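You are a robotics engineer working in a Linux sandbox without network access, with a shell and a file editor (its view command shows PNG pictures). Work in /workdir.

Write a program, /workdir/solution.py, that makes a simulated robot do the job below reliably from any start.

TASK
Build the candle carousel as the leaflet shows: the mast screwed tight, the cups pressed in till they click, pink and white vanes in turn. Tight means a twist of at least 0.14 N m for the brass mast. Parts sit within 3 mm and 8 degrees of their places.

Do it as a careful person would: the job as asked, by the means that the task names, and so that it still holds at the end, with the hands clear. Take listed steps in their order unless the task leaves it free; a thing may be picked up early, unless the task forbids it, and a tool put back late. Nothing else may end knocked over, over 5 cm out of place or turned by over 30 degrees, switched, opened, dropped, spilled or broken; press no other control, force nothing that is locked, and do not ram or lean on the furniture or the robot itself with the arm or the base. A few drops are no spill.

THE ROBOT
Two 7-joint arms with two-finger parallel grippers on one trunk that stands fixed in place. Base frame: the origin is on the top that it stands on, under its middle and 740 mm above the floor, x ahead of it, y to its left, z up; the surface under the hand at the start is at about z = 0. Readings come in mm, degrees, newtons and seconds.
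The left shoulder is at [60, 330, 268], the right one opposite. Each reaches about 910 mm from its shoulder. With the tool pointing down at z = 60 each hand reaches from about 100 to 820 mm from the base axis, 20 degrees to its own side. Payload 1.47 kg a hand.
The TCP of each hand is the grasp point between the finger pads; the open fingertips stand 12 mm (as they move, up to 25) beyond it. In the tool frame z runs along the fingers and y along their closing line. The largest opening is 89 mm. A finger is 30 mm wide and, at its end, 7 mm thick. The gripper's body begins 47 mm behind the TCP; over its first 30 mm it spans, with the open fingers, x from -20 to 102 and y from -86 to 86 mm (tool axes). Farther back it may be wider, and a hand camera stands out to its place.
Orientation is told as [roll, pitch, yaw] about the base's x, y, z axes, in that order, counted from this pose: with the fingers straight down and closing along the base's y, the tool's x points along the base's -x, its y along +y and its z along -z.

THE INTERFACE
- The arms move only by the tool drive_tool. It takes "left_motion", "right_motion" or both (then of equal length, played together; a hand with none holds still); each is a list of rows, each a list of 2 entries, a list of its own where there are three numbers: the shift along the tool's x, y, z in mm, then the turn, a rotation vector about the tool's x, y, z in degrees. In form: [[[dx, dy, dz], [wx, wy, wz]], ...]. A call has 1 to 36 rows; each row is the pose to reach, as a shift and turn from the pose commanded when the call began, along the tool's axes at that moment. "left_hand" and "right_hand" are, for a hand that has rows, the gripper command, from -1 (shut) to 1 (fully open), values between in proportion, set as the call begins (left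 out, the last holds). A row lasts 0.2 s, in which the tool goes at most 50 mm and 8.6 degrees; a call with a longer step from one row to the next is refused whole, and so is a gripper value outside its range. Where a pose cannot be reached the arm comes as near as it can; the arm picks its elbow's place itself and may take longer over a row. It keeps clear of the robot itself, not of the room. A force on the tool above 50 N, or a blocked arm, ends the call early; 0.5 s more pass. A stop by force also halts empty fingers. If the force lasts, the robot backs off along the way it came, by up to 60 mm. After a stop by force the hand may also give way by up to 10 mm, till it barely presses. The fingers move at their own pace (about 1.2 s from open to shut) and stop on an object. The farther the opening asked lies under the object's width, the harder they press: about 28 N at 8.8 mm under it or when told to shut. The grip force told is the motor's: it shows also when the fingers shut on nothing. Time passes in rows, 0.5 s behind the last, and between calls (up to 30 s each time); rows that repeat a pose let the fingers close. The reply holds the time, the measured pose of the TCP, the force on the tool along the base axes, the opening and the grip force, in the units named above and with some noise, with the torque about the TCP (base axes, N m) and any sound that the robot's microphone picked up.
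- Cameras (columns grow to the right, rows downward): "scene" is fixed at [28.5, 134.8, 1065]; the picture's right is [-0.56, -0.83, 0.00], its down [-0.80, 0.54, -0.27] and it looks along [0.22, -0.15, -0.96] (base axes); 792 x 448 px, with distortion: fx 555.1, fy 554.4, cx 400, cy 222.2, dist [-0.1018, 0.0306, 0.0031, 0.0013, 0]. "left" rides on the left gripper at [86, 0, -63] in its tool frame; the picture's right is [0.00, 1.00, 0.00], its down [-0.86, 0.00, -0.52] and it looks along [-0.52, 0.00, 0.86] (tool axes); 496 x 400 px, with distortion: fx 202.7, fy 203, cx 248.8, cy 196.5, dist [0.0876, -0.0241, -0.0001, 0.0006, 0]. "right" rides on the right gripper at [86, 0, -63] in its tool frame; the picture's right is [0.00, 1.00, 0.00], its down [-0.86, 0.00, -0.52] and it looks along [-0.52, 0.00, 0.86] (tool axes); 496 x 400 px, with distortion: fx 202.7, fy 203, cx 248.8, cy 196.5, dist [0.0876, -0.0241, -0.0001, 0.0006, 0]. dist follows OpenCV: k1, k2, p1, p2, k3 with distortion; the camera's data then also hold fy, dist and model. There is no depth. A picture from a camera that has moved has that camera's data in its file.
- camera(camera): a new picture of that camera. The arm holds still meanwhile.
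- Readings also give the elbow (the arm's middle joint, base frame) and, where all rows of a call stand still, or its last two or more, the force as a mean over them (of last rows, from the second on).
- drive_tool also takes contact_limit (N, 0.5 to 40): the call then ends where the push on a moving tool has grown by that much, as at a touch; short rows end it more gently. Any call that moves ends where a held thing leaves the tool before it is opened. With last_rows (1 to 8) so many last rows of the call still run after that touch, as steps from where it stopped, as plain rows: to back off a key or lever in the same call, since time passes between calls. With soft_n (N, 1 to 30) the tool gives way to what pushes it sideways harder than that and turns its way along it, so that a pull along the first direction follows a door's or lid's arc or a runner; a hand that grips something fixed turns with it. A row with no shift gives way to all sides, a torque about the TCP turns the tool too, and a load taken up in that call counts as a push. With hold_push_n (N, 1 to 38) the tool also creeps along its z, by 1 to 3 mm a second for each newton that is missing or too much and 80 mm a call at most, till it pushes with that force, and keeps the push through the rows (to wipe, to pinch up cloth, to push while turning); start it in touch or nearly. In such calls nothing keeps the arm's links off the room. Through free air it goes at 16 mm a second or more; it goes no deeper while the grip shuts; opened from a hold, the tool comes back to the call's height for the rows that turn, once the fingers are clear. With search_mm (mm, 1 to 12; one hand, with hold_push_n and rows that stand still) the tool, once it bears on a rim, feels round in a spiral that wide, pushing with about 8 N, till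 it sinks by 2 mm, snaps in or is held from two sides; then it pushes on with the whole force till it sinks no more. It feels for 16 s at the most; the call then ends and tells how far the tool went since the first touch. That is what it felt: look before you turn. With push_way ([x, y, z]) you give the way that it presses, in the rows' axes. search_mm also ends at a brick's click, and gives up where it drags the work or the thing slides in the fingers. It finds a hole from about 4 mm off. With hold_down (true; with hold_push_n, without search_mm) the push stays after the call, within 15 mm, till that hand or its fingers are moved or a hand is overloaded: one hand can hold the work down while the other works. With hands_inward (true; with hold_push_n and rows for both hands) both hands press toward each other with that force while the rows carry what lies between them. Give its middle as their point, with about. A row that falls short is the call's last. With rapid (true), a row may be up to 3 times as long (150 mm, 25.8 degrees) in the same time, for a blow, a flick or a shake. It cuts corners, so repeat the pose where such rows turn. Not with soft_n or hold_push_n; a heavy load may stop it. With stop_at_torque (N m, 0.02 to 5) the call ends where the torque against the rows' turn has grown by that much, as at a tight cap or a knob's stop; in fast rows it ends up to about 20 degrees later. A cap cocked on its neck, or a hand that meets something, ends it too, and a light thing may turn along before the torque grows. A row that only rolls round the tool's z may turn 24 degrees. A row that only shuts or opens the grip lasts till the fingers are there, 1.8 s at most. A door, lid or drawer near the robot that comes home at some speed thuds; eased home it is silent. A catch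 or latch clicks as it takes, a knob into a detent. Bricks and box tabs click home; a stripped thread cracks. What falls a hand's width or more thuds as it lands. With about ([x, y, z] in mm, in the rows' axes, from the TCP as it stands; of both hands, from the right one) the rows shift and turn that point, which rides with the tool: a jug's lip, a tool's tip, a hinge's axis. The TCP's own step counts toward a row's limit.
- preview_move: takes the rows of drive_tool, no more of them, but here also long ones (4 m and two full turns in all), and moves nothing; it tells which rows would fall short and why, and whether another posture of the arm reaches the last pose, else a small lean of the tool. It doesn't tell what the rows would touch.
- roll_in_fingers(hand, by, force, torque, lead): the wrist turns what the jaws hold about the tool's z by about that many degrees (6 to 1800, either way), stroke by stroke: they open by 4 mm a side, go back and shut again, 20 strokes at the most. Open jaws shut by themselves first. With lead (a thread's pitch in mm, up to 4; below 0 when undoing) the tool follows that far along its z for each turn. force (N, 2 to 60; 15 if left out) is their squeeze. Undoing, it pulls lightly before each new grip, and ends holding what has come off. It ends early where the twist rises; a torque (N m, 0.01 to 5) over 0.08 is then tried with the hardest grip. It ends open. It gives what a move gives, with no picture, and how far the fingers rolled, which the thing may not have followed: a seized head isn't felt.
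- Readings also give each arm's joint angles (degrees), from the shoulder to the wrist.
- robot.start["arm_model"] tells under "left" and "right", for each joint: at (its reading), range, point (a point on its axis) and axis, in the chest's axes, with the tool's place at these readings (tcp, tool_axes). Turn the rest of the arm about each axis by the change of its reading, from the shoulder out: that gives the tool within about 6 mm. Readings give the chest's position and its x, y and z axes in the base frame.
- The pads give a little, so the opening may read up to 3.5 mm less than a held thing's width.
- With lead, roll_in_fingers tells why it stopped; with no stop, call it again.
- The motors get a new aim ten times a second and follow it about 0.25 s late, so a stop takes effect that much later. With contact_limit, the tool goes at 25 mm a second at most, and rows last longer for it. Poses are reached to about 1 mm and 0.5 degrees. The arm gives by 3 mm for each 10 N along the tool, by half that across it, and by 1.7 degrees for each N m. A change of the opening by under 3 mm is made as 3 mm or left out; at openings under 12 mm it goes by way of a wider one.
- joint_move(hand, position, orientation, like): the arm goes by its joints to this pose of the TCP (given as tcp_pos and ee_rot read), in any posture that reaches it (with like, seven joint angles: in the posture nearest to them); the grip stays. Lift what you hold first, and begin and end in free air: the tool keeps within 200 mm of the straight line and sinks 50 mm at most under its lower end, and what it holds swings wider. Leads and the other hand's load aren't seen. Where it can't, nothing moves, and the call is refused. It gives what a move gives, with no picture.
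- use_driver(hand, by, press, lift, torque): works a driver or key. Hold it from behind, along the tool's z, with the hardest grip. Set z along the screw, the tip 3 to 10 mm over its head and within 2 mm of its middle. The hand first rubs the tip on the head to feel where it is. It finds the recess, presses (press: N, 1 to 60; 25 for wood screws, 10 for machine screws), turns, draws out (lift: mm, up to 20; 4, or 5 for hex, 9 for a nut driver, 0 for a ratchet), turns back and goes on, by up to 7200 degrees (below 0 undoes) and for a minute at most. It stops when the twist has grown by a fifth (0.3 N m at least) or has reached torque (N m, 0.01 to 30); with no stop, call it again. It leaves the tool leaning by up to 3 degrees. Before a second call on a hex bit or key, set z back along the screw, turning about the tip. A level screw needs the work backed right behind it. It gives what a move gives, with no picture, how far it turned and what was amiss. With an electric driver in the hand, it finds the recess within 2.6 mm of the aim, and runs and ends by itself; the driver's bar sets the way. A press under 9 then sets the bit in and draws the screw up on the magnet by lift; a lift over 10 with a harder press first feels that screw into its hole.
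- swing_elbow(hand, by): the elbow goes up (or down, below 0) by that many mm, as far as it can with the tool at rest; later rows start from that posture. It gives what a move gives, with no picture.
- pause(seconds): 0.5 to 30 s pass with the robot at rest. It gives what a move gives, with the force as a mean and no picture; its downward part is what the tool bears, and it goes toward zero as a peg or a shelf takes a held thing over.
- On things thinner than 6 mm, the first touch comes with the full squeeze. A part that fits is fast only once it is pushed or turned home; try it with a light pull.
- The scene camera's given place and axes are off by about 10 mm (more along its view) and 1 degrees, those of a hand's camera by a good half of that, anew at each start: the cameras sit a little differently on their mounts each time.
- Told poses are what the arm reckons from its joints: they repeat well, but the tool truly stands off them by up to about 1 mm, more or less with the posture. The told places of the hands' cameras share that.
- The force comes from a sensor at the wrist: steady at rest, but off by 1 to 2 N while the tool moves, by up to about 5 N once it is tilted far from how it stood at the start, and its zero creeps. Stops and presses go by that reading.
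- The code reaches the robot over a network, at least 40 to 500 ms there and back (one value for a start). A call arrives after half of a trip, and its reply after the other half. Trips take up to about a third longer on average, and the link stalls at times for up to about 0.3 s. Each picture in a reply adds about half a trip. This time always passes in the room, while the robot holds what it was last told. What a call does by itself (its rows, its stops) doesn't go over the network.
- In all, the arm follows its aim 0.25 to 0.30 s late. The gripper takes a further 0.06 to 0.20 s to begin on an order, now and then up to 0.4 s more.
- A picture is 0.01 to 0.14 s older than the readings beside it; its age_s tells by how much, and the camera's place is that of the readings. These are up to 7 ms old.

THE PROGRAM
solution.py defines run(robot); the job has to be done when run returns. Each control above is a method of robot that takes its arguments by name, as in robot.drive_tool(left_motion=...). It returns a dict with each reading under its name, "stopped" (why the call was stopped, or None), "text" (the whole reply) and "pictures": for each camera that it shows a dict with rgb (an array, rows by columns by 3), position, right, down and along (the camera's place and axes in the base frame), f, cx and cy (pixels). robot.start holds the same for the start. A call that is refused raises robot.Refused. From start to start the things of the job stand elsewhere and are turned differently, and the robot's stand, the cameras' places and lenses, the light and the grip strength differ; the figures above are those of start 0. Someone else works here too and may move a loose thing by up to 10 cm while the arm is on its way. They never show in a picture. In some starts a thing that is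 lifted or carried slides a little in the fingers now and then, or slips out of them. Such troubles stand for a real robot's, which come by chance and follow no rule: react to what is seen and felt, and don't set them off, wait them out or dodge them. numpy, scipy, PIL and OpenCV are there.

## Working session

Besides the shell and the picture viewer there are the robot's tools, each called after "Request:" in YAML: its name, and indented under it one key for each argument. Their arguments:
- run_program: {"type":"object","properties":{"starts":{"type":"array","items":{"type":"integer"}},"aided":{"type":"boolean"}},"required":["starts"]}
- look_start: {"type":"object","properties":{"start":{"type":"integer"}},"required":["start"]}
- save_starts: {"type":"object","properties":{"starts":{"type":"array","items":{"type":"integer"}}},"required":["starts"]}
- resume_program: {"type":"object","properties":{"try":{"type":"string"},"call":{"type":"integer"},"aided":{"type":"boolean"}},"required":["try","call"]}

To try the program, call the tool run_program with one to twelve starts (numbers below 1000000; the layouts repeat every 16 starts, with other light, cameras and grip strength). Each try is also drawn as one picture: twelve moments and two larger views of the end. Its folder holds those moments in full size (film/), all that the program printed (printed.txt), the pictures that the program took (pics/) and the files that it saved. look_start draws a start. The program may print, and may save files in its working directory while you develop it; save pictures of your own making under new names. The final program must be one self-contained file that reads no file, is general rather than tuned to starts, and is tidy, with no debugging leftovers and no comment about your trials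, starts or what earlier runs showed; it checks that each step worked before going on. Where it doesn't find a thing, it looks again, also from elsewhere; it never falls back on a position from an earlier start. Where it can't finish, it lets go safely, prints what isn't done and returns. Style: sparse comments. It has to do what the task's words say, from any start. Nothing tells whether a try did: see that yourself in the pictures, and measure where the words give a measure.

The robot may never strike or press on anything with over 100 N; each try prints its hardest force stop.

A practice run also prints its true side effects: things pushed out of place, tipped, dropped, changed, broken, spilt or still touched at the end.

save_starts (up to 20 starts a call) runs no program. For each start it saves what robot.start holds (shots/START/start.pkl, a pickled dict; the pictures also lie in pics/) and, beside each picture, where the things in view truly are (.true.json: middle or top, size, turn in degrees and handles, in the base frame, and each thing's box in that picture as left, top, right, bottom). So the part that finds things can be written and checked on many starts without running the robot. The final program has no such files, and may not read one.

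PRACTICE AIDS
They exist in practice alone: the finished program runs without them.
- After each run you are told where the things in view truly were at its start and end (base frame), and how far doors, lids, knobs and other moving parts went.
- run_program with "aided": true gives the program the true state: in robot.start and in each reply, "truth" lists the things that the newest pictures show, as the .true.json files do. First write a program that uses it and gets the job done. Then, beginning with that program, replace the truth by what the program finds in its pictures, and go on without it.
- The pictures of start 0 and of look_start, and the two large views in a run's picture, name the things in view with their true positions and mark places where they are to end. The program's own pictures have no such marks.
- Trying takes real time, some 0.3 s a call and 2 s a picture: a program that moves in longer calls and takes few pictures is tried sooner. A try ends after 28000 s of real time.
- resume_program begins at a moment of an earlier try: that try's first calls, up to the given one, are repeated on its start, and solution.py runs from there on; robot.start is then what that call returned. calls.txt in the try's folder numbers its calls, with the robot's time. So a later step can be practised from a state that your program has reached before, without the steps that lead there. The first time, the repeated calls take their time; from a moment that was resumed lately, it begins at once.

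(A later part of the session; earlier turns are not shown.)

```bash
cd /workdir && cat src/30_vision.py src/35_find.py
```

```text
# ---------------------------------------------------------------- seeing

def ramp(x, start, end):
    return np.clip((x - start) / (end - start), 0, 1)


def band(x, low, high, soft):
    return np.minimum(ramp(x, low - soft, low + soft), ramp(x, high + soft, high - soft))


def colour_score(name, a, b, light):
    """0..1 from log(R/G), log(B/G) and log(G), all taken against the green mat."""
    grain = b + 1.7 * (a - 0.4) - 0.2 * (light + 0.3)
    terms = {
        "mat": lambda: (band(0.83 * a + 0.55 * b, -0.13, 0.085, 0.03), band(0.83 * b - 0.55 * a, -0.08, 0.08, 0.03)),
        "white": lambda: (band(0.83 * a + 0.55 * b, 0.095, 0.32, 0.03), band(0.83 * b - 0.55 * a, -0.085, 0.08, 0.03),
                          ramp(light, -0.85, -0.6)),
        "pink": lambda: (band(a, 0.36, 1.1, 0.08), ramp(b - 0.12 * a, 0.06, 0.14), ramp(light, -1.5, -1.2)),
        "red": lambda: (ramp(a, 0.7, 0.95), band(b, -0.35, 0.22, 0.06)),
        "brass": lambda: (band(a, 0.17, 1.0, 0.06), ramp(b, -0.42, -0.62)),
        "gilt": lambda: (band(a, 0.17, 1.0, 0.06), ramp(b, -0.1, -0.22)),
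        "wood": lambda: (band(a, 0.23, 0.75, 0.06), ramp(grain, -0.06, -0.14), band(b, -0.58, -0.05, 0.04)),
        "walnut": lambda: (band(a, 0.29, 0.68, 0.06), ramp(grain, -0.15, -0.07), ramp(b, 0.15, 0.07), ramp(light, 0.25, 0.1)),
        "green": lambda: (ramp(a, -0.08, -0.17), ramp(b, -0.06, -0.15)),
        "black": lambda: (ramp(light, -0.55, -0.8), band(a, 0.0, 0.33, 0.04), band(b, -0.04, 0.35, 0.04)),
    }
    return functools.reduce(np.minimum, terms[name]()).astype(np.float32)


def sample(image, uv):
    uv = np.asarray(uv, np.float32)
    return cv2.remap(image, uv[..., 0], uv[..., 1], cv2.INTER_LINEAR, borderMode=cv2.BORDER_REPLICATE)


class Eye:
    """What is learnt about one camera: its mounting error and its colour cast."""

    def __init__(self):
        self.fix = np.eye(4)
        self.cast = np.array([-0.2, -0.18, 4.9])


class View:
    def __init__(self, picture, eye, tool=None, gap=None):
        axes = np.column_stack([picture["right"], picture["down"], picture["along"]])
        self.told = pose(picture["position"], Rotation.from_matrix(axes).as_matrix())
        self.eye, self.tool, self.gap = eye, tool, gap
        self.rgb = np.asarray(picture["rgb"], np.uint8)
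        self.size = np.array(self.rgb.shape[1::-1])
        self.focal = np.array([picture["f"], picture.get("fy", picture["f"])], float)
        self.middle = np.array([picture["cx"], picture["cy"]], float)
        self.dist = np.array(picture.get("dist", np.zeros(5)), float)
        self.scores = {}
        tones = self.tones()[::3, ::3].reshape(-1, 3)
        cast = eye.cast
        for width in (0.11, 0.07, 0.05):
            mat = (np.abs(tones[:, :2] - cast[:2]) < width).all(1) & (tones[:, 2] > 4)
            if mat.mean() < 0.08:
                break
            cast = np.median(tones[mat], axis=0)
        self.cast = eye.cast = cast
        self.blind = self.own_hand()

    @property
    def camera(self):
        return self.told @ self.eye.fix

    def tones(self):
        log = np.log(cv2.GaussianBlur(self.rgb.astype(np.float32), (0, 0), 0.7) + 4)
        log[..., 0] -= log[..., 1]
        log[..., 2] -= log[..., 1]
        return log[..., [0, 2, 1]]

    def score(self, name):
        """The colour's score for each pixel, 0 to 255."""
        if name not in self.scores:
            a, b, light = np.moveaxis(self.tones() - self.cast.astype(np.float32), 2, 0)
            self.scores[name] = (255 * colour_score(name, a, b, light)).astype(np.uint8)
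        return self.scores[name]

    def own_hand(self):
        blind = np.zeros(self.rgb.shape[:2], np.uint8)
        if self.tool is not None:
            pads, links = fingers(round(self.gap))
            zone = cv2.dilate(self.draw(pads.pieces + links.pieces, self.tool), np.ones((31, 31), np.uint8))
            dark = cv2.morphologyEx((self.score("black") > 110).astype(np.uint8), cv2.MORPH_OPEN, np.ones((3, 3), np.uint8))
            blind = cv2.morphologyEx(dark & zone, cv2.MORPH_CLOSE, np.ones((5, 5), np.uint8))
            blind |= cv2.erode(self.draw(links.pieces, self.tool), np.ones((21, 21), np.uint8))
            blind |= self.draw([box((-19, 30), (-52, 52), (-60, -44))], self.tool)
        return cv2.dilate(blind, np.ones((3, 3), np.uint8))

    def behind(self, things, thing):
        """This view, blind where the other things stand before that one."""
        eye, view = self.camera[:3, 3], copy.copy(self)
        ray = thing.centre - eye
        for other in things:
            aside = norm(np.cross(other.centre - eye, unit(ray)))
            nearer = other is not thing and not other.shape.flat and (thing.shape.flat or norm(other.centre - eye) < norm(ray))
            if nearer and aside < other.shape.radius + thing.shape.radius:
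                view.blind = view.blind | self.draw(other.shape.pieces, other.T)
        return view

    def pixels(self, flat):
        k1, k2, p1, p2, k3 = self.dist
        x, y = np.clip(flat[..., 0], -5, 5), np.clip(flat[..., 1], -5, 5)
        r = np.minimum(x * x + y * y, 2.6)
        grow = 1 + r * (k1 + r * (k2 + r * k3))
        bent = [x * grow + 2 * p1 * x * y + p2 * (r + 2 * x * x), y * grow + p1 * (r + 2 * y * y) + 2 * p2 * x * y]
        return np.stack(bent, -1) * self.focal + self.middle

    def flatten(self, pts):
        local = apply(inv(self.camera), pts)
        return local[..., :2] / np.maximum(local[..., 2:], 1), local[..., 2]

    def project(self, pts):
        return self.pixels(self.flatten(pts)[0])

    def shows(self, uv, border=3):
        inside = ((uv > border) & (uv < self.size - 1 - border)).all(-1)
        col, row = np.moveaxis(np.clip(uv + 0.5, 0, self.size - 1).astype(int), -1, 0)
        return inside & (self.blind[row, col] == 0)

    def on_plane(self, uv, z):
        K = np.array([[self.focal[0], 0, self.middle[0]], [0, self.focal[1], self.middle[1]], [0, 0, 1]])
        flat = cv2.undistortPoints(np.asarray(uv, float).reshape(-1, 1, 2), K, self.dist)[:, 0]
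        rays = np.column_stack([flat, np.ones(len(flat))]) @ self.camera[:3, :3].T
        origin = self.camera[:3, 3]
        return origin + rays * ((z - origin[2]) / np.minimum(rays[:, 2:], -0.05))

    def draw(self, pieces, T):
        mask = np.zeros(self.rgb.shape[:2], np.uint8)
        steps = np.linspace(0, 1, 6)[:, None, None]
        for piece in pieces:
            flat, depth = self.flatten(apply(T, piece.vertices))
            if depth.max() > 5:
                hull = cv2.convexHull(flat.astype(np.float32))[:, 0]
                edge = (hull + steps * (np.roll(hull, -1, 0) - hull)).transpose(1, 0, 2).reshape(-1, 2)
                cv2.fillPoly(mask, [np.round(self.pixels(edge) * 8).astype(np.int32)], 1, shift=3)
        return mask


def outline(view, shape, T):
    """Points of the shape's silhouette and marks, with outward picture normals and colours."""
    loops = []
    facing = np.dot(T[:3, 2], unit(view.camera[:3, 3] - T[:3, 3])) > 0.45
    for vertices, colour in [(p.vertices, p.colour) for p in shape.pieces] + [(m, "mark") for m in shape.marks if facing]:
        flat, depth = view.flatten(apply(T, vertices))
        if depth.min() > 10:
            order = cv2.convexHull(flat.astype(np.float32), returnPoints=False)[:, 0]
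            corners = flat[order] * view.focal[0]
            sides = np.roll(corners, -1, 0) - corners
            loops.append((vertices[order], depth[order], corners, sides, unit(sides[:, ::-1] * [1, -1]), colour))
    found = [(np.zeros((0, 3)), np.zeros((0, 2)), np.zeros(0, "U8"))]
    for loop in loops:
        vertices, depth, corners, sides, normals, colour = loop
        if colour is None:
            continue
        run = np.concatenate([[0], np.cumsum(np.linalg.norm(sides, axis=1))])
        at = np.arange(0.9, run[-1], max(2.0, run[-1] / 260))
        i = np.searchsorted(run, at) - 1
        j, s = (i + 1) % len(corners), (at - run[i]) / (run[i + 1] - run[i])
        spots = corners[i] + s[:, None] * sides[i] + 1.2 * normals[i]
        free = np.ones(len(at), bool)
        for other in loops:
            if other is not loop and other[5] != "mark":
                above = other[0][:, 2].min() >= vertices[:, 2].max() - 0.01
                if above or colour != "mark":
                    free &= (spots @ other[4].T - (other[2] * other[4]).sum(1)).max(1) > 0
        s = s * depth[i] / (s * depth[i] + (1 - s) * depth[j])
        pts = vertices[i] + s[:, None] * (vertices[j] - vertices[i])
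        found.append((pts[free], normals[i][free], np.full(free.sum(), colour, "U8")))
    return [np.concatenate(part) for part in zip(*found)]


def find_edges(view, shape, T, reach):
    """Model points, normals, the pixels where their edges are seen and their weights, and how many were looked for."""
    pts, normals, colours = outline(view, shape, T)
    uv = view.project(apply(T, pts))
    seen = view.shows(uv - 2 * normals) & view.shows(uv + 2.5 * normals)
    pts, normals, colours, uv = pts[seen], normals[seen], colours[seen], uv[seen]
    if not len(pts):
        return pts, normals, uv, np.zeros(0), 0
    steps = np.arange(-reach - 2, reach + 2.1, 0.5)
    lines = uv[:, None] + steps[:, None] * normals[:, None]
    rgb = sample(view.rgb, lines).astype(np.float32)
    inside = np.zeros(lines.shape[:2], np.float32)
    for colour in set(colours):
        rows = colours == colour
        if colour == "mark":
            inside[rows] = -2.2 * np.log(rgb[rows, :, 0] + 10)
        else:
            inside[rows] = sample(view.score(colour), lines[rows]) / 255
    drop = (inside[:, 1:-7] + inside[:, 2:-6] - inside[:, 6:-2] - inside[:, 7:-1]) / 2
    change = np.linalg.norm(rgb[:, 3:-5] - rgb[:, 5:-3], axis=2)
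    merit = np.minimum(drop, 1) * np.sqrt(change + 2) * (1 - 0.4 * (steps[4:-4] / reach) ** 2)
    best, rows = merit.argmax(1), np.arange(len(pts))
    window = rgb[rows[:, None], best[:, None] + np.arange(9)]
    axis = window[:, :2].mean(1) - window[:, -2:].mean(1)
    slope = np.maximum(((window[:, :-1] - window[:, 1:]) * axis[:, None]).sum(2), 0) ** 2
    offset = steps[4:-4][best] + slope @ np.arange(-1.75, 2, 0.5) / (slope.sum(1) + 1e-6)
    hit = uv + offset[:, None] * normals
    good = (drop[rows, best] > 0.35) & view.shows(hit + 2 * normals)
    return pts[good], normals[good], hit[good], np.where(colours[good] == "mark", 4.0, 1.0), len(pts)


def pad_edges(view, reach):
    """The edges of the hand's own open fingers."""
    bare = copy.copy(view)
    bare.blind = np.zeros_like(view.blind)
    pts, normals, hit, trust, count = find_edges(bare, SHAPES["pads"], view.tool, reach)
    free = pts[:, 2] > np.where(pts[:, 0] > 0, -2, -19)
    return pts[free], normals[free], hit[free], trust[free], count


class Thing(Solid):
    def __init__(self, kind, T):
        super().__init__(SHAPES[kind], T)
        self.kind, self.quality, self.host, self.seat = kind, 0.0, None, None

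    def covers(self, point):
        return self.distance(point[None])[0] < 6

    def clashes(self, other):
        """Whether both are readings of one and the same thing."""
        if self.shape.flat != other.shape.flat:
            return False
        return (other.distance(apply(self.T, self.shape.points)) < 2).mean() > 0.2


FREE = (30, 30, 30, 25, 25, 25)
UPRIGHT = (30, 30, 30, 0.02, 0.02, 25)
STANDING = (30, 30, 0.02, 0.02, 0.02, 25)


def fit(things, views, loose=FREE, axes=np.eye(3), reaches=(7, 4, 2.5, 2), eyes=()):
    """Moves the things, and the mounts of these eyes, till their outlines lie on the edges seen.

    loose tells how far each may move along and about the given axes (mm and degrees).
    """
    count = 6 * (len(things) + len(eyes))
    stiffness = np.concatenate([np.resize(loose, 6 * len(things)), np.tile([6, 6, 12, 0.7, 0.7, 0.7], len(eyes))]) ** -2.0
    moved = np.zeros(count)
    for reach in reaches:
        edges = [(k, v, find_edges(v, t.shape, t.T, reach)) for k, t in enumerate(things) for v in views]
        edges += [(None, v, pad_edges(v, reach)) for v in views if v.eye in eyes and v.gap > 88]
        for _ in range(3):
            H, g = np.diag(stiffness), stiffness * moved
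            for k, view, (pts, normals, hit, trust, _) in edges:
                if not len(pts):
                    continue
                world, camera = apply(view.tool if k is None else things[k].T, pts), view.camera
                flat, depth = view.flatten(world)
                miss = ((view.pixels(flat) - hit) * normals).sum(1)
                pull = np.column_stack([normals, -(normals * flat).sum(1)]) * (view.focal[0] / depth)[:, None]
                J = np.zeros((len(pts), count))
                if k is not None:
                    outer = pull @ camera[:3, :3].T
                    J[:, 6 * k:6 * k + 6] = np.hstack([outer @ axes, np.radians(np.cross(world - things[k].centre, outer)) @ axes])
                if view.eye in eyes:
                    e = 6 * (len(things) + eyes.index(view.eye))
                    J[:, e:e + 6] = -np.hstack([pull, np.radians(np.cross(apply(inv(camera), world), pull))])
                weight = trust / (1 + (miss / (0.25 * reach)) ** 2)
                H += J.T @ (J * weight[:, None])
                g += J.T @ (miss * weight)
            step = -np.linalg.solve(H, g)
            moved += step
            for k, thing in enumerate(things):
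                d = step[6 * k:6 * k + 6]
                thing.T = pose(thing.centre) @ nudge(np.concatenate([axes @ d[:3], axes @ d[3:]])) @ pose(-thing.centre) @ thing.T
            for k, eye in enumerate(eyes, len(things)):
                eye.fix = eye.fix @ nudge(step[6 * k:6 * k + 6])
    for thing in things:
        thing.quality = support(thing, views)


def support(thing, views, slack=1.0):
    """The share of the outline that lies on an edge of the right colour."""
    hits, total = 0.0, 12.0
    for view in views:
        pts, normals, hit, _, count = find_edges(view, thing.shape, thing.T, 2.5)
        miss = ((view.project(apply(thing.T, pts)) - hit) * normals).sum(1)
        hits, total = hits + np.exp(-0.5 * (miss / slack) ** 2).sum(), total + count
    return hits / total


# ---------------------------------------------------------------- finding things

FLAT = ("base", "vane tray", "candle tray")
ROUND = ("hub", "mast", "deck", "cup", "candle")
VANES = ("pink vane", "white vane")
SURE = 0.48
COUNTS = {"base": 1, "vane tray": 1, "candle tray": 1, "hub": 1, "mast": 1, "deck": 1, "cup": 4, "candle": 4,
          "pink vane": 3, "white vane": 3}
AREA_X, AREA_Y, CELL = (-40, 760), (-680, 940), 4.0
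GRID = np.stack(np.meshgrid(np.arange(*AREA_X, CELL), np.arange(*AREA_Y, CELL), [0.0], indexing="ij"), -1)[:, :, 0]


def disc(radius):
    size = 2 * int(radius / CELL) + 1
    return cv2.getStructuringElement(cv2.MORPH_ELLIPSE, (size, size))


def best_views(views, point, count=5):
    def remoteness(view):
        ray = view.camera[:3, 3] - point
        return norm(ray) + norm(ray[:2])
    return sorted((v for v in views if v.shows(v.project(point), 12)), key=remoteness)[:count]


def overhead(views, colour, z):
    """For each cell of the table, how well the views agree on this colour at height z."""
    pts = GRID + z * EZ
    total, weight = np.zeros(GRID.shape[:2]), np.zeros(GRID.shape[:2])
    for view in views:
        uv = view.project(pts)
        w = view.shows(uv) * ramp(unit(view.camera[:3, 3] - pts)[..., 2], 0.5, 0.75)
        total += w * sample(view.score(colour), uv) / 255
        weight += w
    return (total / np.maximum(weight, 1.3)).astype(np.float32)


def candidates(kind, views):
    """Places where a thing of this kind may lie, the likeliest first."""
    colour = SHAPES[kind].pieces[0].colour
    levels, blur = {"base": ((20,), 35), "hub": ((20, 45), 18), "deck": ((10, 24), 12), "candle": ((7, 20, 40), 3),
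                    "mast": ((12, 35), 5)}.get(kind, ((10,), 50) if kind in FLAT else ((8, 18, 30, 42), 5))
    maps = []
    for z in levels:
        seen = overhead(views, colour, z)
        if colour == "white":
            seen -= cv2.morphologyEx(cv2.morphologyEx(seen, cv2.MORPH_CLOSE, disc(8)), cv2.MORPH_OPEN, disc(22))
        maps.append(cv2.GaussianBlur(seen, (0, 0), blur / CELL))
    best, level = np.max(maps, 0), np.argmax(maps, 0)
    peaks = np.argwhere((best >= cv2.dilate(best, disc(max(18, 1.5 * blur)))) & (best > 0.22))
    peaks = sorted(map(tuple, peaks), key=lambda ij: -best[ij])
    return [GRID[ij] + levels[level[ij]] * EZ for ij in peaks]


def colour_field(views, colour, grid, others):
    """How far each grid point lies outside this colour, in mm, as a mean over the views."""
    total, weight = np.zeros(grid.shape[:3], np.float32), np.zeros(grid.shape[:3], np.float32)
    for view in views:
        taken = np.zeros_like(view.blind)
        for other in others:
            taken |= view.draw(other.shape.pieces, other.T)
        gaps = cv2.distanceTransform(((view.score(colour) < 110) | (taken > 0)).astype(np.uint8), cv2.DIST_L2, 3)
        gaps[taken > 0] = np.minimum(gaps[taken > 0], 3)
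        flat, depth = view.flatten(grid.reshape(len(grid), -1, 3))
        uv = view.pixels(flat)
        shown = view.shows(uv).reshape(weight.shape)
        total += shown * np.minimum(sample(gaps, uv) * depth / view.focal[0], 40).reshape(weight.shape)
        weight += shown
    return (total + 1.0) / (weight + 0.1)


def guesses(shape, views, near, others, upright):
    """Poses at which the shape lies inside its colours in all views, the best first."""
    turns = np.array([rot(EZ, a) for a in np.linspace(0, shape.period, 48, endpoint=False)])
    if not upright:
        turns = np.concatenate([turns, Rotation.random(700 if shape.period == 360 else 200, random_state=1).as_matrix()])
    places = near + np.random.default_rng(1).normal(size=(len(turns), 3)) * shape.radius * 0.2 * [1, 1, 0.3]
    if upright:
        places[:, 2] = shape.centre[2] + (0 if shape.flat else 6)
    cell = shape.radius / 26 + 0.6
    half = np.array([1.6, 1.6, 0.2 if shape.flat else 1.15]) * shape.radius + 12
    corner = np.append((near - half)[:2], max(near[2] - half[2], -4))
    axes = [np.arange(a, b, cell, dtype=np.float32) for a, b in zip(corner, near + half + EZ * shape.centre[2])]
    grid = np.stack(np.meshgrid(*axes, indexing="ij"), -1)
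    fields = [colour_field(views, c, grid, others) for c in shape.colours]
    table = np.stack([np.stack([f] + list(np.gradient(f, cell)), -1) for f in fields])
    pts = np.concatenate([shape.probes[c] for c in shape.colours]) - shape.centre
    which = np.repeat(np.arange(len(fields)), len(pts) // len(fields))
    damping = np.diag([0.6, 0.6, 1e6 if shape.flat else 0.6] + [1e6 if upright else 0.3] * 2 + [0.3])
    for step in range(15):
        arms = pts @ turns.transpose(0, 2, 1)
        index = np.clip(np.round((arms + places[:, None] - corner) / cell).astype(int), 0, np.array(grid.shape[:3]) - 1)
        found = table[which, index[..., 0], index[..., 1], index[..., 2]]
        sunk = np.maximum(-1 - arms[..., 2] - places[:, None, 2], 0)
        miss, slope = found[..., 0] + sunk, found[..., 1:] - (sunk > 0)[..., None] * EZ
        if step < 14:
            J = np.concatenate([slope, np.cross(arms, slope) / shape.radius], 2)
            weighted = (J / (1 + miss[..., None] / (3 * cell))).transpose(0, 2, 1)
            move = -np.linalg.solve(weighted @ J + damping, weighted @ miss[..., None])[..., 0]
            places = places + move[:, :3]
            turns = Rotation.from_rotvec(move[:, 3:] / shape.radius).as_matrix() @ turns
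    poses = []
    for i in np.argsort(np.log1p(miss / cell).mean(1))[:120]:
        T = pose(places[i], turns[i]) @ pose(-shape.centre)
        if len(poses) < (10 if shape.period == 360 and not shape.flat else 4) and not any(same_pose(shape, T, p) for p in poses):
            poses.append(T)
    return poses


def same_pose(shape, A, B):
    turn = apart(A, B)[1] if shape.period == 360 else angle_between(A[:3, 2], B[:3, 2])
    if 0 < shape.period < 360:
        turn += 2 * abs(wrap(bearing(A[:3, 0]) - bearing(B[:3, 0]), shape.period))
    return norm(apply(A, shape.centre) - apply(B, shape.centre)) < 0.25 * shape.radius and turn < 24


def misfit(thing, views):
    """The share of the thing's surface points that do not show their colour."""
    wrong = [[True]]
    for view in views:
        for colour, pts in thing.shape.probes.items():
            uv = view.project(apply(thing.T, pts))
            wrong.append(sample(cv2.dilate(view.score(colour), np.ones((5, 5))), uv[None])[0][view.shows(uv)] < 110)
    return np.concatenate(wrong).mean()


def settle(thing, views, others=(), reaches=(4, 2.5, 2)):
    """Fits a thing whose pose is nearly known; a round thing that nearly stands is taken to stand."""
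    views = [v.behind(others, thing) for v in views]
    fit([thing], views, STANDING if thing.shape.flat else FREE, reaches=reaches)
    if thing.kind in ROUND and thing.T[2, 2] > 0.97:
        stood = Thing(thing.kind, pose(thing.centre, rot(EZ, bearing(thing.T[:3, 0]))) @ pose(-thing.shape.centre))
        fit([stood], views, UPRIGHT, reaches=(3, 2))
        if stood.quality > 0.88 * thing.quality:
            if thing.kind == "mast" and abs(stood.T[2, 3] - TRAY_TOP) < 5:
                stood.T[2, 3] = TRAY_TOP
                fit([stood], views, STANDING, reaches=(3, 2))
            thing.T, thing.quality = stood.T, stood.quality


def seek(kind, views, near, others):
    """The best pose of such a thing near that place."""
    shape, best = SHAPES[kind], None
    others = [t for t in others if norm(t.centre - near) < 170 and (not t.shape.flat or (t.kind, kind) == ("base", "hub"))]
    for upright in [False] if kind in VANES else [True] if shape.flat else [True, False]:
        tries = [Thing(kind, T) for T in guesses(shape, views, near, others, upright)]
        for thing in tries:
            loose = STANDING if shape.flat else UPRIGHT if upright else FREE
            fit([thing], views, loose, reaches=(12, 8, 5, 3) if shape.flat else (6, 3))
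        tries = sorted(tries, key=lambda t: -t.quality)[:4]
        for thing in tries:
            settle(thing, views, others)
        top = max(tries, key=lambda t: t.quality)
        if shape.flat:
            return min((t for t in tries if t.quality >= 0.85 * top.quality), key=lambda t: misfit(t, views))
        if best is None or top.quality > best.quality + 0.15:
            best = top
        if best.quality > 0.6:
            break
    return best


def find(kind, views, known, count, around=None, within=0):
    """Things of this kind that are not yet known, the surest first."""
    found = []
    places = [p for p in candidates(kind, views) if around is None or norm((p - around)[:2]) < within]
    for place in places[:30 if kind in VANES else 10]:
        sure = known + [t for t in found if t.quality > SURE]
        close = best_views(views, place)
        if len(close) > 1 and not any(t.kind == kind and t.covers(place) for t in sure):
            thing = seek(kind, close, place, sure)
            thing.quality *= min(1, 1.25 - misfit(thing, close))
            found.append(thing)
            if sum(t.quality > 0.66 for t in found if not any(t.clashes(u) for u in found[:found.index(t)])) >= count:
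                break
    kept = []
    for thing in sorted(found, key=lambda t: -t.quality):
        if thing.quality > 0.25 and not any(thing.clashes(t) for t in known + kept):
            kept.append(thing)
    return kept
```

```bash
cd /workdir && cat src/40_room.py src/50_arm.py
```

```text
# ---------------------------------------------------------------- the room

def cell_of(pts):
    return np.clip(np.round((pts[:, :2] - GRID[0, 0, :2]) / CELL).astype(int), 0, np.array(GRID.shape[:2]) - 1)


def clearance(solids, pts, reach):
    out = np.full(len(pts), reach, float)
    low, high = pts.min(0) - reach, pts.max(0) + reach
    for solid in solids:
        centre, radius = solid.centre, solid.shape.radius
        if (centre > low - radius).all() and (centre < high + radius).all():
            near = np.flatnonzero(((pts - centre) ** 2).sum(1) < (radius + reach) ** 2)
            if len(near):
                out[near] = np.minimum(out[near], solid.distance(pts[near], reach))
    return out


class Room:
    """The things that are known, and a height map of all else on the table."""

    SPREADS = np.array([0, 4, 8, 12, 20, 32, 48, 64, 88], np.float32)

    def __init__(self):
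        self.things, self.stale = [], True
        self.trunk = [Solid(Shape([turned([(38, 0), (38, 900)], sides=12), turned([(62, 0), (62, 20)], sides=12)]), pose())]
        self.tops = np.zeros(GRID.shape[:2] + self.SPREADS.shape, np.float32)
        self.mat = np.zeros(GRID.shape[:2], bool)

    def of_kind(self, *kinds):
        return [t for t in self.things if t.kind in kinds]

    def loose(self, *kinds):
        return [t for t in self.of_kind(*kinds) if t.host is None]

    def carried_by(self, host):
        return [u for t in self.things if t.host is host for u in [t] + self.carried_by(t)]

    def move(self, thing, T):
        change = T @ inv(thing.T)
        for t in [thing] + self.carried_by(thing):
            t.T = change @ t.T

    def clearance(self, solids, pts, reach):
        above = np.minimum(pts[:, 2:] - self.tops[tuple(cell_of(pts).T)], self.SPREADS).max(1)
        return np.minimum(above, clearance(solids, pts, reach))

    def map_clutter(self, views, posts):
        """Space is free where some view looks through it onto the mat, the base or a tray."""
        def votes(masks, pts):
            pixels = [v.project(pts) for v in views]
            return sum(v.shows(uv) * sample(mask, uv).astype(int) for v, mask, uv in zip(views, masks, pixels))

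        free = [cv2.morphologyEx((v.score("mat") > 110).astype(np.uint8), cv2.MORPH_OPEN, np.ones((3, 3))) for v in views]
        mat = cv2.morphologyEx((votes(free, GRID) > 1).astype(np.uint8), cv2.MORPH_OPEN, disc(16))
        self.mat = mat > 0
        if mat.any():
            cv2.fillConvexPoly(mat, cv2.convexHull(cv2.findNonZero(mat)), 1)
        for view, mask in zip(views, free):
            for thing in self.of_kind(*FLAT):
                mask |= cv2.dilate(view.draw(thing.shape.pieces, thing.T), np.ones((7, 7)))
        solid = (votes(free, GRID) == 0) & (np.maximum.accumulate(cv2.erode(mat, disc(8)), 0) > 0) & (GRID[..., 0] > 20)
        for post in posts:
            solid &= np.linalg.norm((GRID - post)[..., :2], axis=2) > 85
        known = np.zeros(solid.shape, np.uint8)
        for thing in self.of_kind(*ROUND, *VANES):
            cv2.fillConvexPoly(known, cv2.convexHull(cell_of(apply(thing.T, thing.shape.points))[:, ::-1].astype(np.int32)), 1)
        solid = cv2.morphologyEx(solid.astype(np.uint8) & (1 - cv2.dilate(known, disc(9))), cv2.MORPH_OPEN, disc(5)) > 0
        # What no view can rule out is taken to rise steeply away from the robot.
        depth = np.cumsum(solid, 0)
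        limit = np.minimum(45 + 1.6 * CELL * (depth - np.maximum.accumulate(depth * ~solid, 0)), 260)
        heights = np.zeros(solid.shape, np.float32)
        for z in np.concatenate([np.arange(0, 60, 6), np.arange(60, 260, 14)]):
            cells = np.argwhere(solid & (limit > z))
            if len(cells):
                i, j = np.resize(cells, (len(cells) // 1000 + 1, 1000, 2)).transpose(2, 0, 1)
                hidden = votes(free, GRID[i, j] + z * EZ) == 0
                heights[i[hidden], j[hidden]] = z + (6 if z < 60 else 14)
        self.tops = np.stack([cv2.dilate(heights, disc(r)) for r in self.SPREADS], -1)


# ---------------------------------------------------------------- moving

OPEN = 88.8
STILL = [[0, 0, 0], [0, 0, 0]]
LINK_RADII = (58, 58, 58, 64, 54, 52, 52, 52, 62, 46)
HEIGHTS = (0, 140, 200, 270, 340, 400, 470, 540)
Choice = collections.namedtuple("Choice", "cost tool grasp goal arm posture", defaults=(None,) * 4)


class Trouble(Exception):
    """A step did not work out."""


class Link:
    """The robot, and its newest readings."""

    def __init__(self, robot):
        self.robot, self.now = robot, robot.start

    def call(self, name, **options):
        try:
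            reply = getattr(self.robot, name)(**options)
        except self.robot.Refused as refusal:
            raise Trouble(f"{name} was refused: {refusal}") from refusal
        if "left_tcp_pos" in reply:
            self.now = reply
        return reply


class Arm:
    def __init__(self, link, room, hand):
        self.link, self.room, self.hand = link, room, hand
        self.side = 1 if hand == "left" else -1
        self.chain, self.eye = Chain(link.now, hand), Eye()
        self.column = Solid(Shape([turned([(64, 0), (64, 190)], sides=12), turned([(78, 190), (78, 330)], sides=12)]), pose(self.chain.shoulder * [1, 1, 0]))
        self.aim, self.opening, self.partner, self.parked = self.tool, OPEN, None, False
        self.held, self.grasp, self.grip = None, None, None
        self.first_view = View(link.now["pictures"][hand], self.eye, self.tool, self.gap)
        fit([], [self.first_view], reaches=(30, 30, 15, 8, 4, 2), eyes=[self.eye])
        self.mount = inv(self.tool) @ self.first_view.camera
        self.body = hand_body(self.mount)
        self.cloud = functools.lru_cache(maxsize=None)(self.make_cloud)
        self.berth = pose([170, self.side * 640, 400], tool_down(self.side * 170))
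        self.home = self.chain.postures([pose([390, self.side * 230, 420], tool_down(180))])[0][0]
        self.resting = self.solids(self.berth, OPEN, self.chain.postures([self.berth])[0][0])

    @property
    def tool(self):
        return tcp_of(self.link.now, self.hand)

    @property
    def posture(self):
        return np.array(self.link.now[self.hand + "_joint angles"], float)

    @property
    def gap(self):
        return self.link.now[self.hand + "_finger_gap"]

    @property
    def commanded(self):
        distance, angle = apart(self.aim, self.tool)
        return blend(self.aim, self.tool, 0.35) if distance < 3 and angle < 2 else self.tool

    def look(self):
        return View(self.link.call("camera", camera=self.hand)["pictures"][self.hand], self.eye, self.tool, self.gap)

    # ---- keeping clear

    def make_cloud(self, gap):
        """Points on the hand, and how much room each needs."""
        parts = [shape.points for shape in fingers(gap) + (self.body,)]
        return np.concatenate(parts), np.repeat([1.0, 3.0, 5.0], [len(p) for p in parts])

    def joints(self, q):
        """Centres of the balls that stand for the links."""
        T, places, axes = (a[0] for a in self.chain.forward(q))
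        forearm = axes[4] * np.dot(axes[4], places[3] - places[4])
        return np.array([places[0] + s * (places[2] - places[0]) for s in (0.4, 0.7, 1)] + [places[3]]
                        + [places[4] + s * forearm for s in (0.9, 0.67, 0.45, 0.22, 0)] + [apply(T, [0, 0, -235])])

    def hand_solids(self, T, gap):
        return [Solid(shape, T) for shape in fingers(round(gap)) + (self.body,)]

    def solids(self, T, gap, q):
        return self.hand_solids(T, gap) + [self.column] + [Solid(ball(r), pose(c)) for r, c in zip(LINK_RADII, self.joints(q))]

    def obstacles(self, skip=(), partner=None):
        other = self.partner
        things = [t for t in self.room.things if t is not self.held and t not in skip]
        return things + self.room.trunk + (other.solids(other.tool, other.gap, other.posture) if partner is None else partner)

    def scenery(self, skip=()):
        """What is in the way once the other arm is parked."""
        return self.obstacles(skip, self.partner.resting)

    def slack(self, solids, T, gap, q=None, laden=False):
        """The least room that the hand, the links and the load have to spare."""
        pts, need = self.cloud(round(gap))
        spare = [self.room.clearance(solids + [self.column], apply(T, pts), 20) - need]
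        if laden:
            spare.append(self.room.clearance(solids, apply(T @ inv(self.grip), self.held.shape.points), 16))
        if q is not None:
            spare.append(self.room.clearance(solids, self.joints(q), 88) - LINK_RADII)
        return min(s.min() for s in spare)

    def least_slack(self, solids, poses, gap):
        least = math.inf
        for T in poses:
            least = min(least, self.slack(solids, T, gap))
            if least < 0:
                break
        return least

    def passable(self, solids, poses, postures, margin):
        """Whether a way keeps a fair margin, apart from where it begins and ends."""
        def spare(k):
            return self.slack(solids, poses[k], self.gap, postures[k], self.held is not None)
        run = np.cumsum([0] + [np.dot(apart(a, b), [1, 2]) for a, b in zip(poses, poses[1:])])
        need = np.minimum(margin, np.minimum(spare(0) + 0.05 * run, spare(-1) + 0.05 * (run[-1] - run))) - 1.5
        return all(spare(k) > need[k] for k in np.argsort(np.arange(len(poses)) % 4, kind="stable"))

    def reachable(self, choices, onward, solids):
        """The choices that the arm reaches and can leave again by onward, the cheapest first."""
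        def crowding(T):
            return 5 * ramp(norm((T[:3, 3] - self.partner.chain.shoulder)[:2]), 300, 130)
        found = [c._replace(cost=c.cost + crowding(c.tool) + self.chain.strain(q)[0], arm=self, posture=q)
                 for c, postures in zip(choices, self.chain.postures([c.tool for c in choices])) for q in postures[:2]]
        if found:
            before = np.array([c.posture for c in found])
            after, ok = self.chain.refine(np.array([onward(c.tool) for c in found]), before, steps=14, relax=0.1)
            ok &= (np.abs(after - before).max(1) < 50) & (np.minimum(self.chain.margin(before), self.chain.margin(after)) > 5)
            found = sorted(itertools.compress(found, ok), key=lambda c: c.cost)
        return (c for c in found if (self.room.clearance(solids, self.joints(c.posture), 88) > LINK_RADII).all())

    # ---- driving

    def act(self, name, **options):
        """Makes a call and checks that the load is still in the fingers."""
        self.parked = False
        reply = self.link.call(name, **options)
        if self.held is not None:
            self.held.T = self.tool @ inv(self.grip)
            if self.gap < 0.6 * self.grasp.width - 0.2:
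                lost, self.held = self.held, None
                self.room.things.remove(lost)
                self.room.stale = True
                raise Trouble(f"the {lost.kind} left the fingers")
        return reply

    def drive(self, rows, gap=None, **options):
        if gap is not None:
            options[self.hand + "_hand"] = float(np.clip(2 * gap / OPEN - 1, -1, 1))
        return self.act("drive_tool", **{self.hand + "_motion": rows}, **options)

    def move(self, goal, step=35, **options):
        """Goes there in a straight line; tells whether a touch ended the move."""
        poses = line(self.commanded, goal, step, min(7, step))
        for first in range(0, len(poses), 35):
            part, origin = poses[first:first + 35], self.commanded
            rows = [inv(origin) @ T for T in part + part[-1:]]
            self.aim = part[-1]
            stopped = self.drive([[T[:3, 3].tolist(), rotvec(T[:3, :3]).tolist()] for T in rows], **options)["stopped"]
            if stopped:
                self.aim = self.tool
                if "contact_limit" in options and "as was asked" in stopped:
                    return True
                raise Trouble(f"the {self.hand} arm was stopped: {stopped}")
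        if np.dot(apart(self.tool, goal), [1, 1.5]) > 7:
            raise Trouble(f"the {self.hand} arm fell short")
        return False

    def shift(self, d, step=35, **options):
        return self.move(shifted(self.commanded, d), step, **options)

    def set_gap(self, gap):
        self.opening = gap
        if abs(gap - self.gap) > 2.5:
            self.drive([STILL] * 2, gap)

    def press(self, force, rows=6):
        reply = self.drive([STILL] * rows, hold_push_n=force, push_way=(-self.tool[2, :3]).tolist())
        self.aim = self.tool
        return reply

    def swing(self, posture):
        self.aim = self.chain.forward(posture)[0][0]
        angles = Rotation.from_matrix(self.aim[:3, :3] @ DOWN).as_euler("xyz", degrees=True)
        self.act("joint_move", hand=self.hand, position=self.aim[:3, 3].tolist(), orientation=angles.tolist(), like=posture.tolist())

    def trace(self, corners, q):
        """Poses and postures along straight lines, or None where the arm cannot follow."""
        poses = corners[:1] + [T for a, b in zip(corners, corners[1:]) for T in line(a, b, 14, 5)]
        postures = self.chain.follow(q, poses)
        if postures is not None and self.chain.margin(postures).min() > min(self.chain.margin(q), 6) - 1:
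            return poses, postures
        return None

    def climb(self, T, height, aside=0):
        """The corners of a way up from that pose, ending within easy reach and that far toward open space."""
        out = (T[:3, 3] - 200 * T[:3, 2] - self.chain.shoulder) * [1, 1, 0]
        pull = (np.clip(norm(out), 230, 560) - norm(out)) * unit(out) * (height > 200)
        pull += aside * unit(([400, self.side * 150, 0] - T[:3, 3]) * [1, 1, 0])
        if norm(pull) < 10:
            return [T, raised(T, height)]
        return [T, raised(T, min(height, 170)), shifted(raised(T, height), pull)]

    def can_leave(self, T, q):
        ways = (self.trace(self.climb(T, 340, aside), q) for aside in (0, 90))
        return any(way and self.passable(self.scenery(), *way, 9) for way in ways)

    def travel(self, goal, posture=None):
        """Goes there through free air: straight, over the top, or else by the joints."""
        postures = self.chain.postures([goal])[0][:1] if posture is None else [posture]
        start, solids = self.tool, self.obstacles()
        lowest = min(start[2, 3], goal[2, 3], 365)
        heights = [h for h in HEIGHTS if not 0 < h < lowest + 15]
        for posture, margin, aside, height in itertools.product(postures, (9, 3), (0, 90), heights):
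            rise, fall = self.climb(start, height, aside), self.climb(goal, height, aside)
            halfway = self.chain.forward((self.posture + posture) / 2)[0][0]
            halfway[:3, 3] = (rise[-1] + fall[-1])[:3, 3] / 2
            corners = rise + [halfway] * int(abs(posture - self.posture)[6] > 100) + fall[::-1]
            way = self.trace(corners, self.posture)
            if way and np.abs(way[1][-1] - posture).max() < 50 and self.passable(solids, *way, margin):
                return self.glide(corners)
            up = height > 330 and self.trace(rise, self.posture)
            down = up and self.trace(fall, posture)
            stops = down and self.detour(solids, up, down, margin)
            if stops:
                self.glide(rise)
                for stop in stops:
                    self.swing(stop)
                return self.glide(fall[::-1])
        raise Trouble(f"the {self.hand} arm finds no free way")

    def detour(self, solids, up, down, margin):
        """Postures that lead from the top of one way to the top of the other."""
        first, last = up[1][-1], down[1][-1]
        before, after = np.append(self.home[:6], first[6]), np.append(self.home[:6], last[6])
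        for stops in ([last], [after, last], [before, last], [before, after, last]):
            arc = np.concatenate([np.linspace(a, b, 24) for a, b in zip([first] + stops, stops)])
            swept = list(self.chain.forward(arc)[0])
            poses = up[0] + swept + [shifted(T, -40 * EZ) for T in swept] + down[0][::-1]
            if self.passable(solids, poses, np.concatenate([up[1], arc, arc, down[1][::-1]]), margin):
                return stops
        return None

    def glide(self, corners):
        for corner in corners:
            if np.dot(apart(self.tool, corner), [1, 1.5]) > 2.5:
                self.move(corner, 40 if self.held is None else 30)

    def steer(self, goal, point=np.zeros(3), within=0.7):
        """Goes there, then nudges till this point of the tool stands over its place."""
        self.move(goal, 12)
        for _ in range(3):
            error = (apply(goal, point) - apply(self.tool, point)) * [1, 1, 0]
            if norm(error) < within:
                break
            # A dying circle shakes the joints out of their friction.
            circle = [error + 1.8 * max(1 - k / 12, 0) * heading(90 * k) for k in range(14)]
            self.drive([[(d @ self.tool[:3, :3]).tolist(), [0, 0, 0]] for d in circle])
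            self.aim = self.tool

    def get_clear(self):
        """Draws empty fingers back, or lifts the load, till there is room around them."""
        for _ in range(6):
            if self.slack(self.obstacles(), self.tool, self.gap, laden=self.held is not None) > 11:
                break
            if self.held is None:
                self.set_gap(max(self.gap, self.opening))
            self.shift(30 * (EZ if self.held else -self.tool[:3, 2]), 5, contact_limit=12)

    def park(self):
        if not self.parked:
            self.travel(self.berth)
            self.parked = True

    # ---- looking

    def lookouts(self, turn):
        """Tool poses for pictures of this arm's half of the table; each turn gives others."""
        lanes = np.array([630, 420, 210] if self.side > 0 else [-420, -210, 0]) + (0, -90, 70)[turn % 3]
        for x, yaw, ys in ((480, 180, lanes), (250, 70, lanes[::-1])):
            for y in ys:
                R = tool_down(self.side * (yaw + (0, 50, 25)[turn % 3]) + (y - self.side * 330) / 8, 15)
                yield pose([x, y, 360] - R @ self.mount[:3, 3], R)

    def inspect(self, point, count=2, distance=190):
        """Pictures of that place from a few sides."""
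        self.partner.park()
        solids, views, taken = self.obstacles(), [], []
        choices = []
        for far, pitch, yaw in itertools.product((0, 55, 130), (0, -22), range(0, 360, 30)):
            T = pose(point, tool_down(yaw, pitch)) @ pose(-self.mount[:3, 3] - (distance + far) * self.mount[:3, 2])
            if self.slack(solids, T, self.gap, laden=self.held is not None) > 10:
                choices.append(Choice(far / 25 - pitch / 11, T))
        choices = list(self.reachable(choices, lambda T: shifted(T, 60 * EZ), solids))
        for _ in range(count + 3):
            choices = [c for c in choices if all(apart(c.tool, T)[1] > 55 for T in taken)]
            if choices and len(views) < count:
                choice = min(choices, key=lambda c: c.cost + np.abs(c.posture - self.posture).max() / 60)
                taken.append(choice.tool)
                if self.can_leave(choice.tool, choice.posture):
                    with contextlib.suppress(Trouble):
                        self.travel(choice.tool, choice.posture)
                        views.append(self.look())
        return views
```

```bash
cd /workdir && cat src/60_plan.py
```

```text
# ---------------------------------------------------------------- grasps

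class Grasp:
    """A tool pose in a thing's frame; with a final one the thing can be put in its place."""

    def __init__(self, point, closing, approach, width, cost, final=False, aside=0.0, family=None):
        R = frame(approach, closing)
        self.T = pose(point - R @ [aside, 0, finger_tip(width)], R)
        self.width, self.cost, self.final, self.family = width, cost, final, family or self
        self.opening = max(width + 11, 14)


# Width, height at which the fingertips cross the axis, lean from the axis, and how far off their middle they cross it.
ROUND_GRIPS = {
    "mast": [(8, 98, 0, 0), (24, 6, 48, -2), (24, 10, 40, 6)],
    "deck": [(57.4, 5.5, 41, 10), (57.4, 5.5, 50, 11), (57.4, 9, 180, 0)],
    "cup": [(19.4, 14.3, 0, 0), (19.4, 17, 25, 8), (19.4, 18.5, 48, 9), (9.4, 8, 180, 0), (9.4, 4.5, 130, -8)],
    "candle": [(13, 43, 0, 0), (13, 43, 25, 0), (13, 35, 48, -7.5), (13, 28, 132, 7.5)],
    "hub": [(16, 46, 0, 0), (16, 48, 25, 7), (16, 20, 180, 0), (16, 18, 155, -7)],
}


def round_grasps(kind):
    found = []
    for rank, (width, height, lean, aside) in enumerate(ROUND_GRIPS[kind]):
        for side in (1, -1):
            family = None
            for yaw in range(0, 360, 15 if lean < 90 else 30):
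                R = rot(EZ, yaw) @ rot(EY, lean)
                cost = 4 * bool(rank) + (lean > 0 and side > 0)
                found.append(Grasp(height * EZ, side * R[:, 1], -R[:, 2], width, cost, lean < 90, -side * aside, family))
                family = found[-1].family
    return found


def lattice(*spans):
    return np.array(list(itertools.product(*(np.arange(a + 0.5, b) if b > a else [a] for a, b in spans))))


def face_grasps(normal, width, face, reaches, cost):
    """Grasps on two faces of a vane that leave the top of its block to the other hand."""
    keep_out = np.concatenate([SHAPES[VANES[0]].points, box((-16, 16), (-18, 18), (14, 70)).surface(5)])
    found = []
    for way, reach in itertools.product(range(0, 360, 18), reaches):
        R = frame(rot(normal, way) @ np.cross(normal, EX if normal[0] == 0 else EY), normal)
        across, depth, fitting = face @ R[:, 0], face @ R[:, 2], []
        for middle in np.arange(across.min() - 11, across.max() + 11, 1.5):
            under = np.abs(across - middle) < 15
            tips = depth[under].min() + reach - 0.5
            area = (under & (depth < tips)).sum()
            point = R @ [middle, face[0] @ normal, tips]
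            grasp = Grasp(point, normal, R[:, 2], width, 0)
            pts = apply(inv(grasp.T), keep_out)
            if area > 28 and all(fingers(gap)[0].distance(pts, 2).min() > 1.2 for gap in (grasp.opening, width + 3)):
                fitting.append((point, area))
        for k in {0, len(fitting) // 2, len(fitting) - 1} if fitting else ():
            point, area = fitting[k]
            found += [Grasp(point, s * normal, R[:, 2], width, cost + 100 / area, family=found[0].family if found else None) for s in (1, -1)]
    return found


@functools.lru_cache(maxsize=None)
def vane_grasps():
    found = []
    for side, (lean, tips) in itertools.product((1, -1), ((0, 13), (0, 15.5), (-18, 13.5), (18, 14))):
        R = rot(EY, lean)
        cost = abs(lean) / 9 + 2.5 * (side < 0) + (tips > 15)
        found.append(Grasp(tips * EZ, side * EY, -R[:, 2], 12, cost, True, -side * (1.5 + 0.12 * max(lean, 0))))
    blade = apply(BLADE, lattice((22, 66), (-16, 16), (0, 0)))
    blade = blade[SHAPES[VANES[0]].distance(blade) < -0.5]
    return (found + face_grasps(EX, 12, lattice((0, 0), (-6, 6), (0, 11)), (6, 8, 10), 0)
            + face_grasps(EY, 12, lattice((-6, 6), (0, 0), (0, 11)), (7, 10), 0)
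            + face_grasps(EY, 3.6, lattice((-4, 4), (0, 0), (-PEG_LENGTH, 0)), (7, 11), 1.5)
            + face_grasps(BLADE[:3, 2], 2, blade, (9, 16), 1.5))


@functools.lru_cache(maxsize=None)
def grasps(kind):
    return sorted(vane_grasps() if kind in VANES else round_grasps(kind), key=lambda g: g.cost)


# How far a part goes in past the rim, how much of that may be left when it first meets its seat, its play, the push that
# slides it over a chamfer, the push that seats it, and how far the fingers open to leave it.
Fitting = collections.namedtuple("Fitting", "entry left play coax push release")
FITTINGS = {"mast": Fitting(11, 7.4, 1.0, 6, 0, 8), "deck": Fitting(130, 10, 2.0, 5, 3, 10), "cup": Fitting(10.6, 6.2, 0.9, 10, 26, 9),
            "candle": Fitting(12, 6, 1.3, 6, 6, 9), "hub": Fitting(24, 10, 2.0, 5, 3, 12),
            **dict.fromkeys(VANES, Fitting(14, 7, 0.8, 0, 2, 4.5))}


class Plan:
    """Ways to get one thing from where it lies into one of these poses."""

    def __init__(self, arms, thing, goals):
        self.arms, self.thing, self.goals = arms, thing, goals
        self.grasps = grasps(thing.kind)
        self.best_put = functools.lru_cache(maxsize=None)(lambda arm, g: self.put(arm, g.T, g.width))
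        self.suits = functools.lru_cache(maxsize=None)(self.hands_fit)

    def picks(self, arm, among):
        solids, others, choices = arm.scenery(), arm.scenery([self.thing]), []
        for grasp in among:
            T = self.thing.T @ grasp.T
            tilt = angle_between(T[:3, 2], -EZ)
            if tilt < 66:
                slack = arm.least_slack(solids, [backed(T, d) for d in (0, 14, 32, 60)], grasp.opening)
                if slack > 0 and arm.slack(others, T, grasp.width) > 0:
                    choices.append(Choice(grasp.cost + (tilt / 30) ** 2 + max(5 - slack, 0) * 0.6, T, grasp))
        return list(itertools.islice(arm.reachable(choices, lambda T: shifted(backed(T, 60), 80 * EZ), others), 40))

    def put(self, arm, grip, width):
        """The best way to put the thing in its place when it is held so."""
        fitting, choices = FITTINGS[self.thing.kind], []
        solids = arm.scenery([self.thing])
        for goal in self.goals:
            T = goal @ grip
            way = [T, backed(T, 20), backed(T, 50)] + [shifted(T, h * EZ) for h in np.arange(20, fitting.entry + 45, 25)]
            slack = arm.least_slack(solids, way, width + fitting.release)
            if slack > -0.5:
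                choices.append(Choice(max(6 - slack, 0) * 0.4, T, goal=goal))
        return next(arm.reachable(choices, lambda T: shifted(T, (fitting.entry + 60) * EZ), solids), None)

    def hands_fit(self, giver, first, second):
        """Whether the other hand can come in for the second grasp, and the giver leave the first."""
        taker = giver.partner
        for out, back in ((0, 0), (0, 25), (25, 0), (0, 60), (60, 0), (0, 110), (110, 0)):
            solids = giver.hand_solids(backed(first.T, out), first.opening if out else first.width)
            pts, need = taker.cloud(round(second.width if out else second.opening))
            if (clearance(solids, apply(backed(second.T, back), pts), 12) < 1.6 * need + 1).any():
                return False
        return True

    def onward(self, arm, grasp, passes=2):
        """The cost of going on from this grasp, and the other hand's grasp if the thing has to be passed."""
        put = grasp.final and self.best_put(arm, grasp.family)
        if put:
            return put.cost, None
        for final in (True, False)[:passes]:
            usable = arm.partner if final else arm
            if any(self.best_put(usable, g.family) for g in self.grasps if g.final):
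                for second in self.grasps:
                    if second.final == final and (not final or self.best_put(usable, second.family)) and self.suits(arm, grasp, second):
                        cost = self.onward(arm.partner, second, 1 - final)[0]
                        if cost < math.inf:
                            return cost + 6 + second.cost, second
        return math.inf, None

    def best_pick(self, shun=()):
        best = Choice(math.inf, None)
        for among in ([g for g in self.grasps if g.cost < 4], [g for g in self.grasps if g.cost >= 4]):
            picks = [c for arm in self.arms for c in self.picks(arm, among)] if best.cost > 9 else []
            for pick in sorted(picks, key=lambda c: c.cost):
                cost = pick.cost + 5 * shun.count((pick.arm, pick.grasp.family))
                if cost + 6 * (not pick.grasp.final) < best.cost - 1 and pick.arm.can_leave(backed(pick.tool, 60), pick.posture):
                    best = min(best, pick._replace(cost=cost + self.onward(pick.arm, pick.grasp)[0]), key=lambda c: c.cost)
        return best if best.arm else None

    def meeting(self, giver, second):
        """Where both hands can meet in the air: the giver's choice, and the taker's at a distance."""
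        taker, ways = giver.partner, (giver.grip[:3, 2], second.T[:3, 2])
        between = frame(ways[0] - ways[1], ways[0] + ways[1] + 0.01 * giver.grip[:3, 0])
        poses = [pose(place, frame(heading(yaw - 90 * giver.side), -EZ) @ rot(EZ, roll) @ between.T)
                 for place in ([430, 0, 400], [370, 70, 440], [370, -70, 440]) for yaw in (0, -30, 30) for roll in (0, -35, 35, -70, 70)]
        found = []
        for arm, grip in ((giver, giver.grip), (taker, second.T)):
            solids = arm.obstacles([self.thing], [])
            choices = [Choice(0, T @ grip, goal=k) for k, T in enumerate(poses)]
            found.append({c.goal: c for c in reversed(list(arm.reachable(choices, lambda T: backed(T, 110), solids)))})
        for k in sorted(found[0].keys() & found[1].keys(), key=lambda k: found[0][k].cost + found[1][k].cost):
            give, take = found[0][k], found[1][k]
            around = giver.obstacles([self.thing], taker.solids(take.tool, second.opening, take.posture))
            if giver.slack(around, give.tool, giver.gap, give.posture) > 0 and taker.slack(taker.obstacles([self.thing], []), take.tool, OPEN) > 10:
                return give, take
        raise Trouble("the hands find no place to meet")
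```

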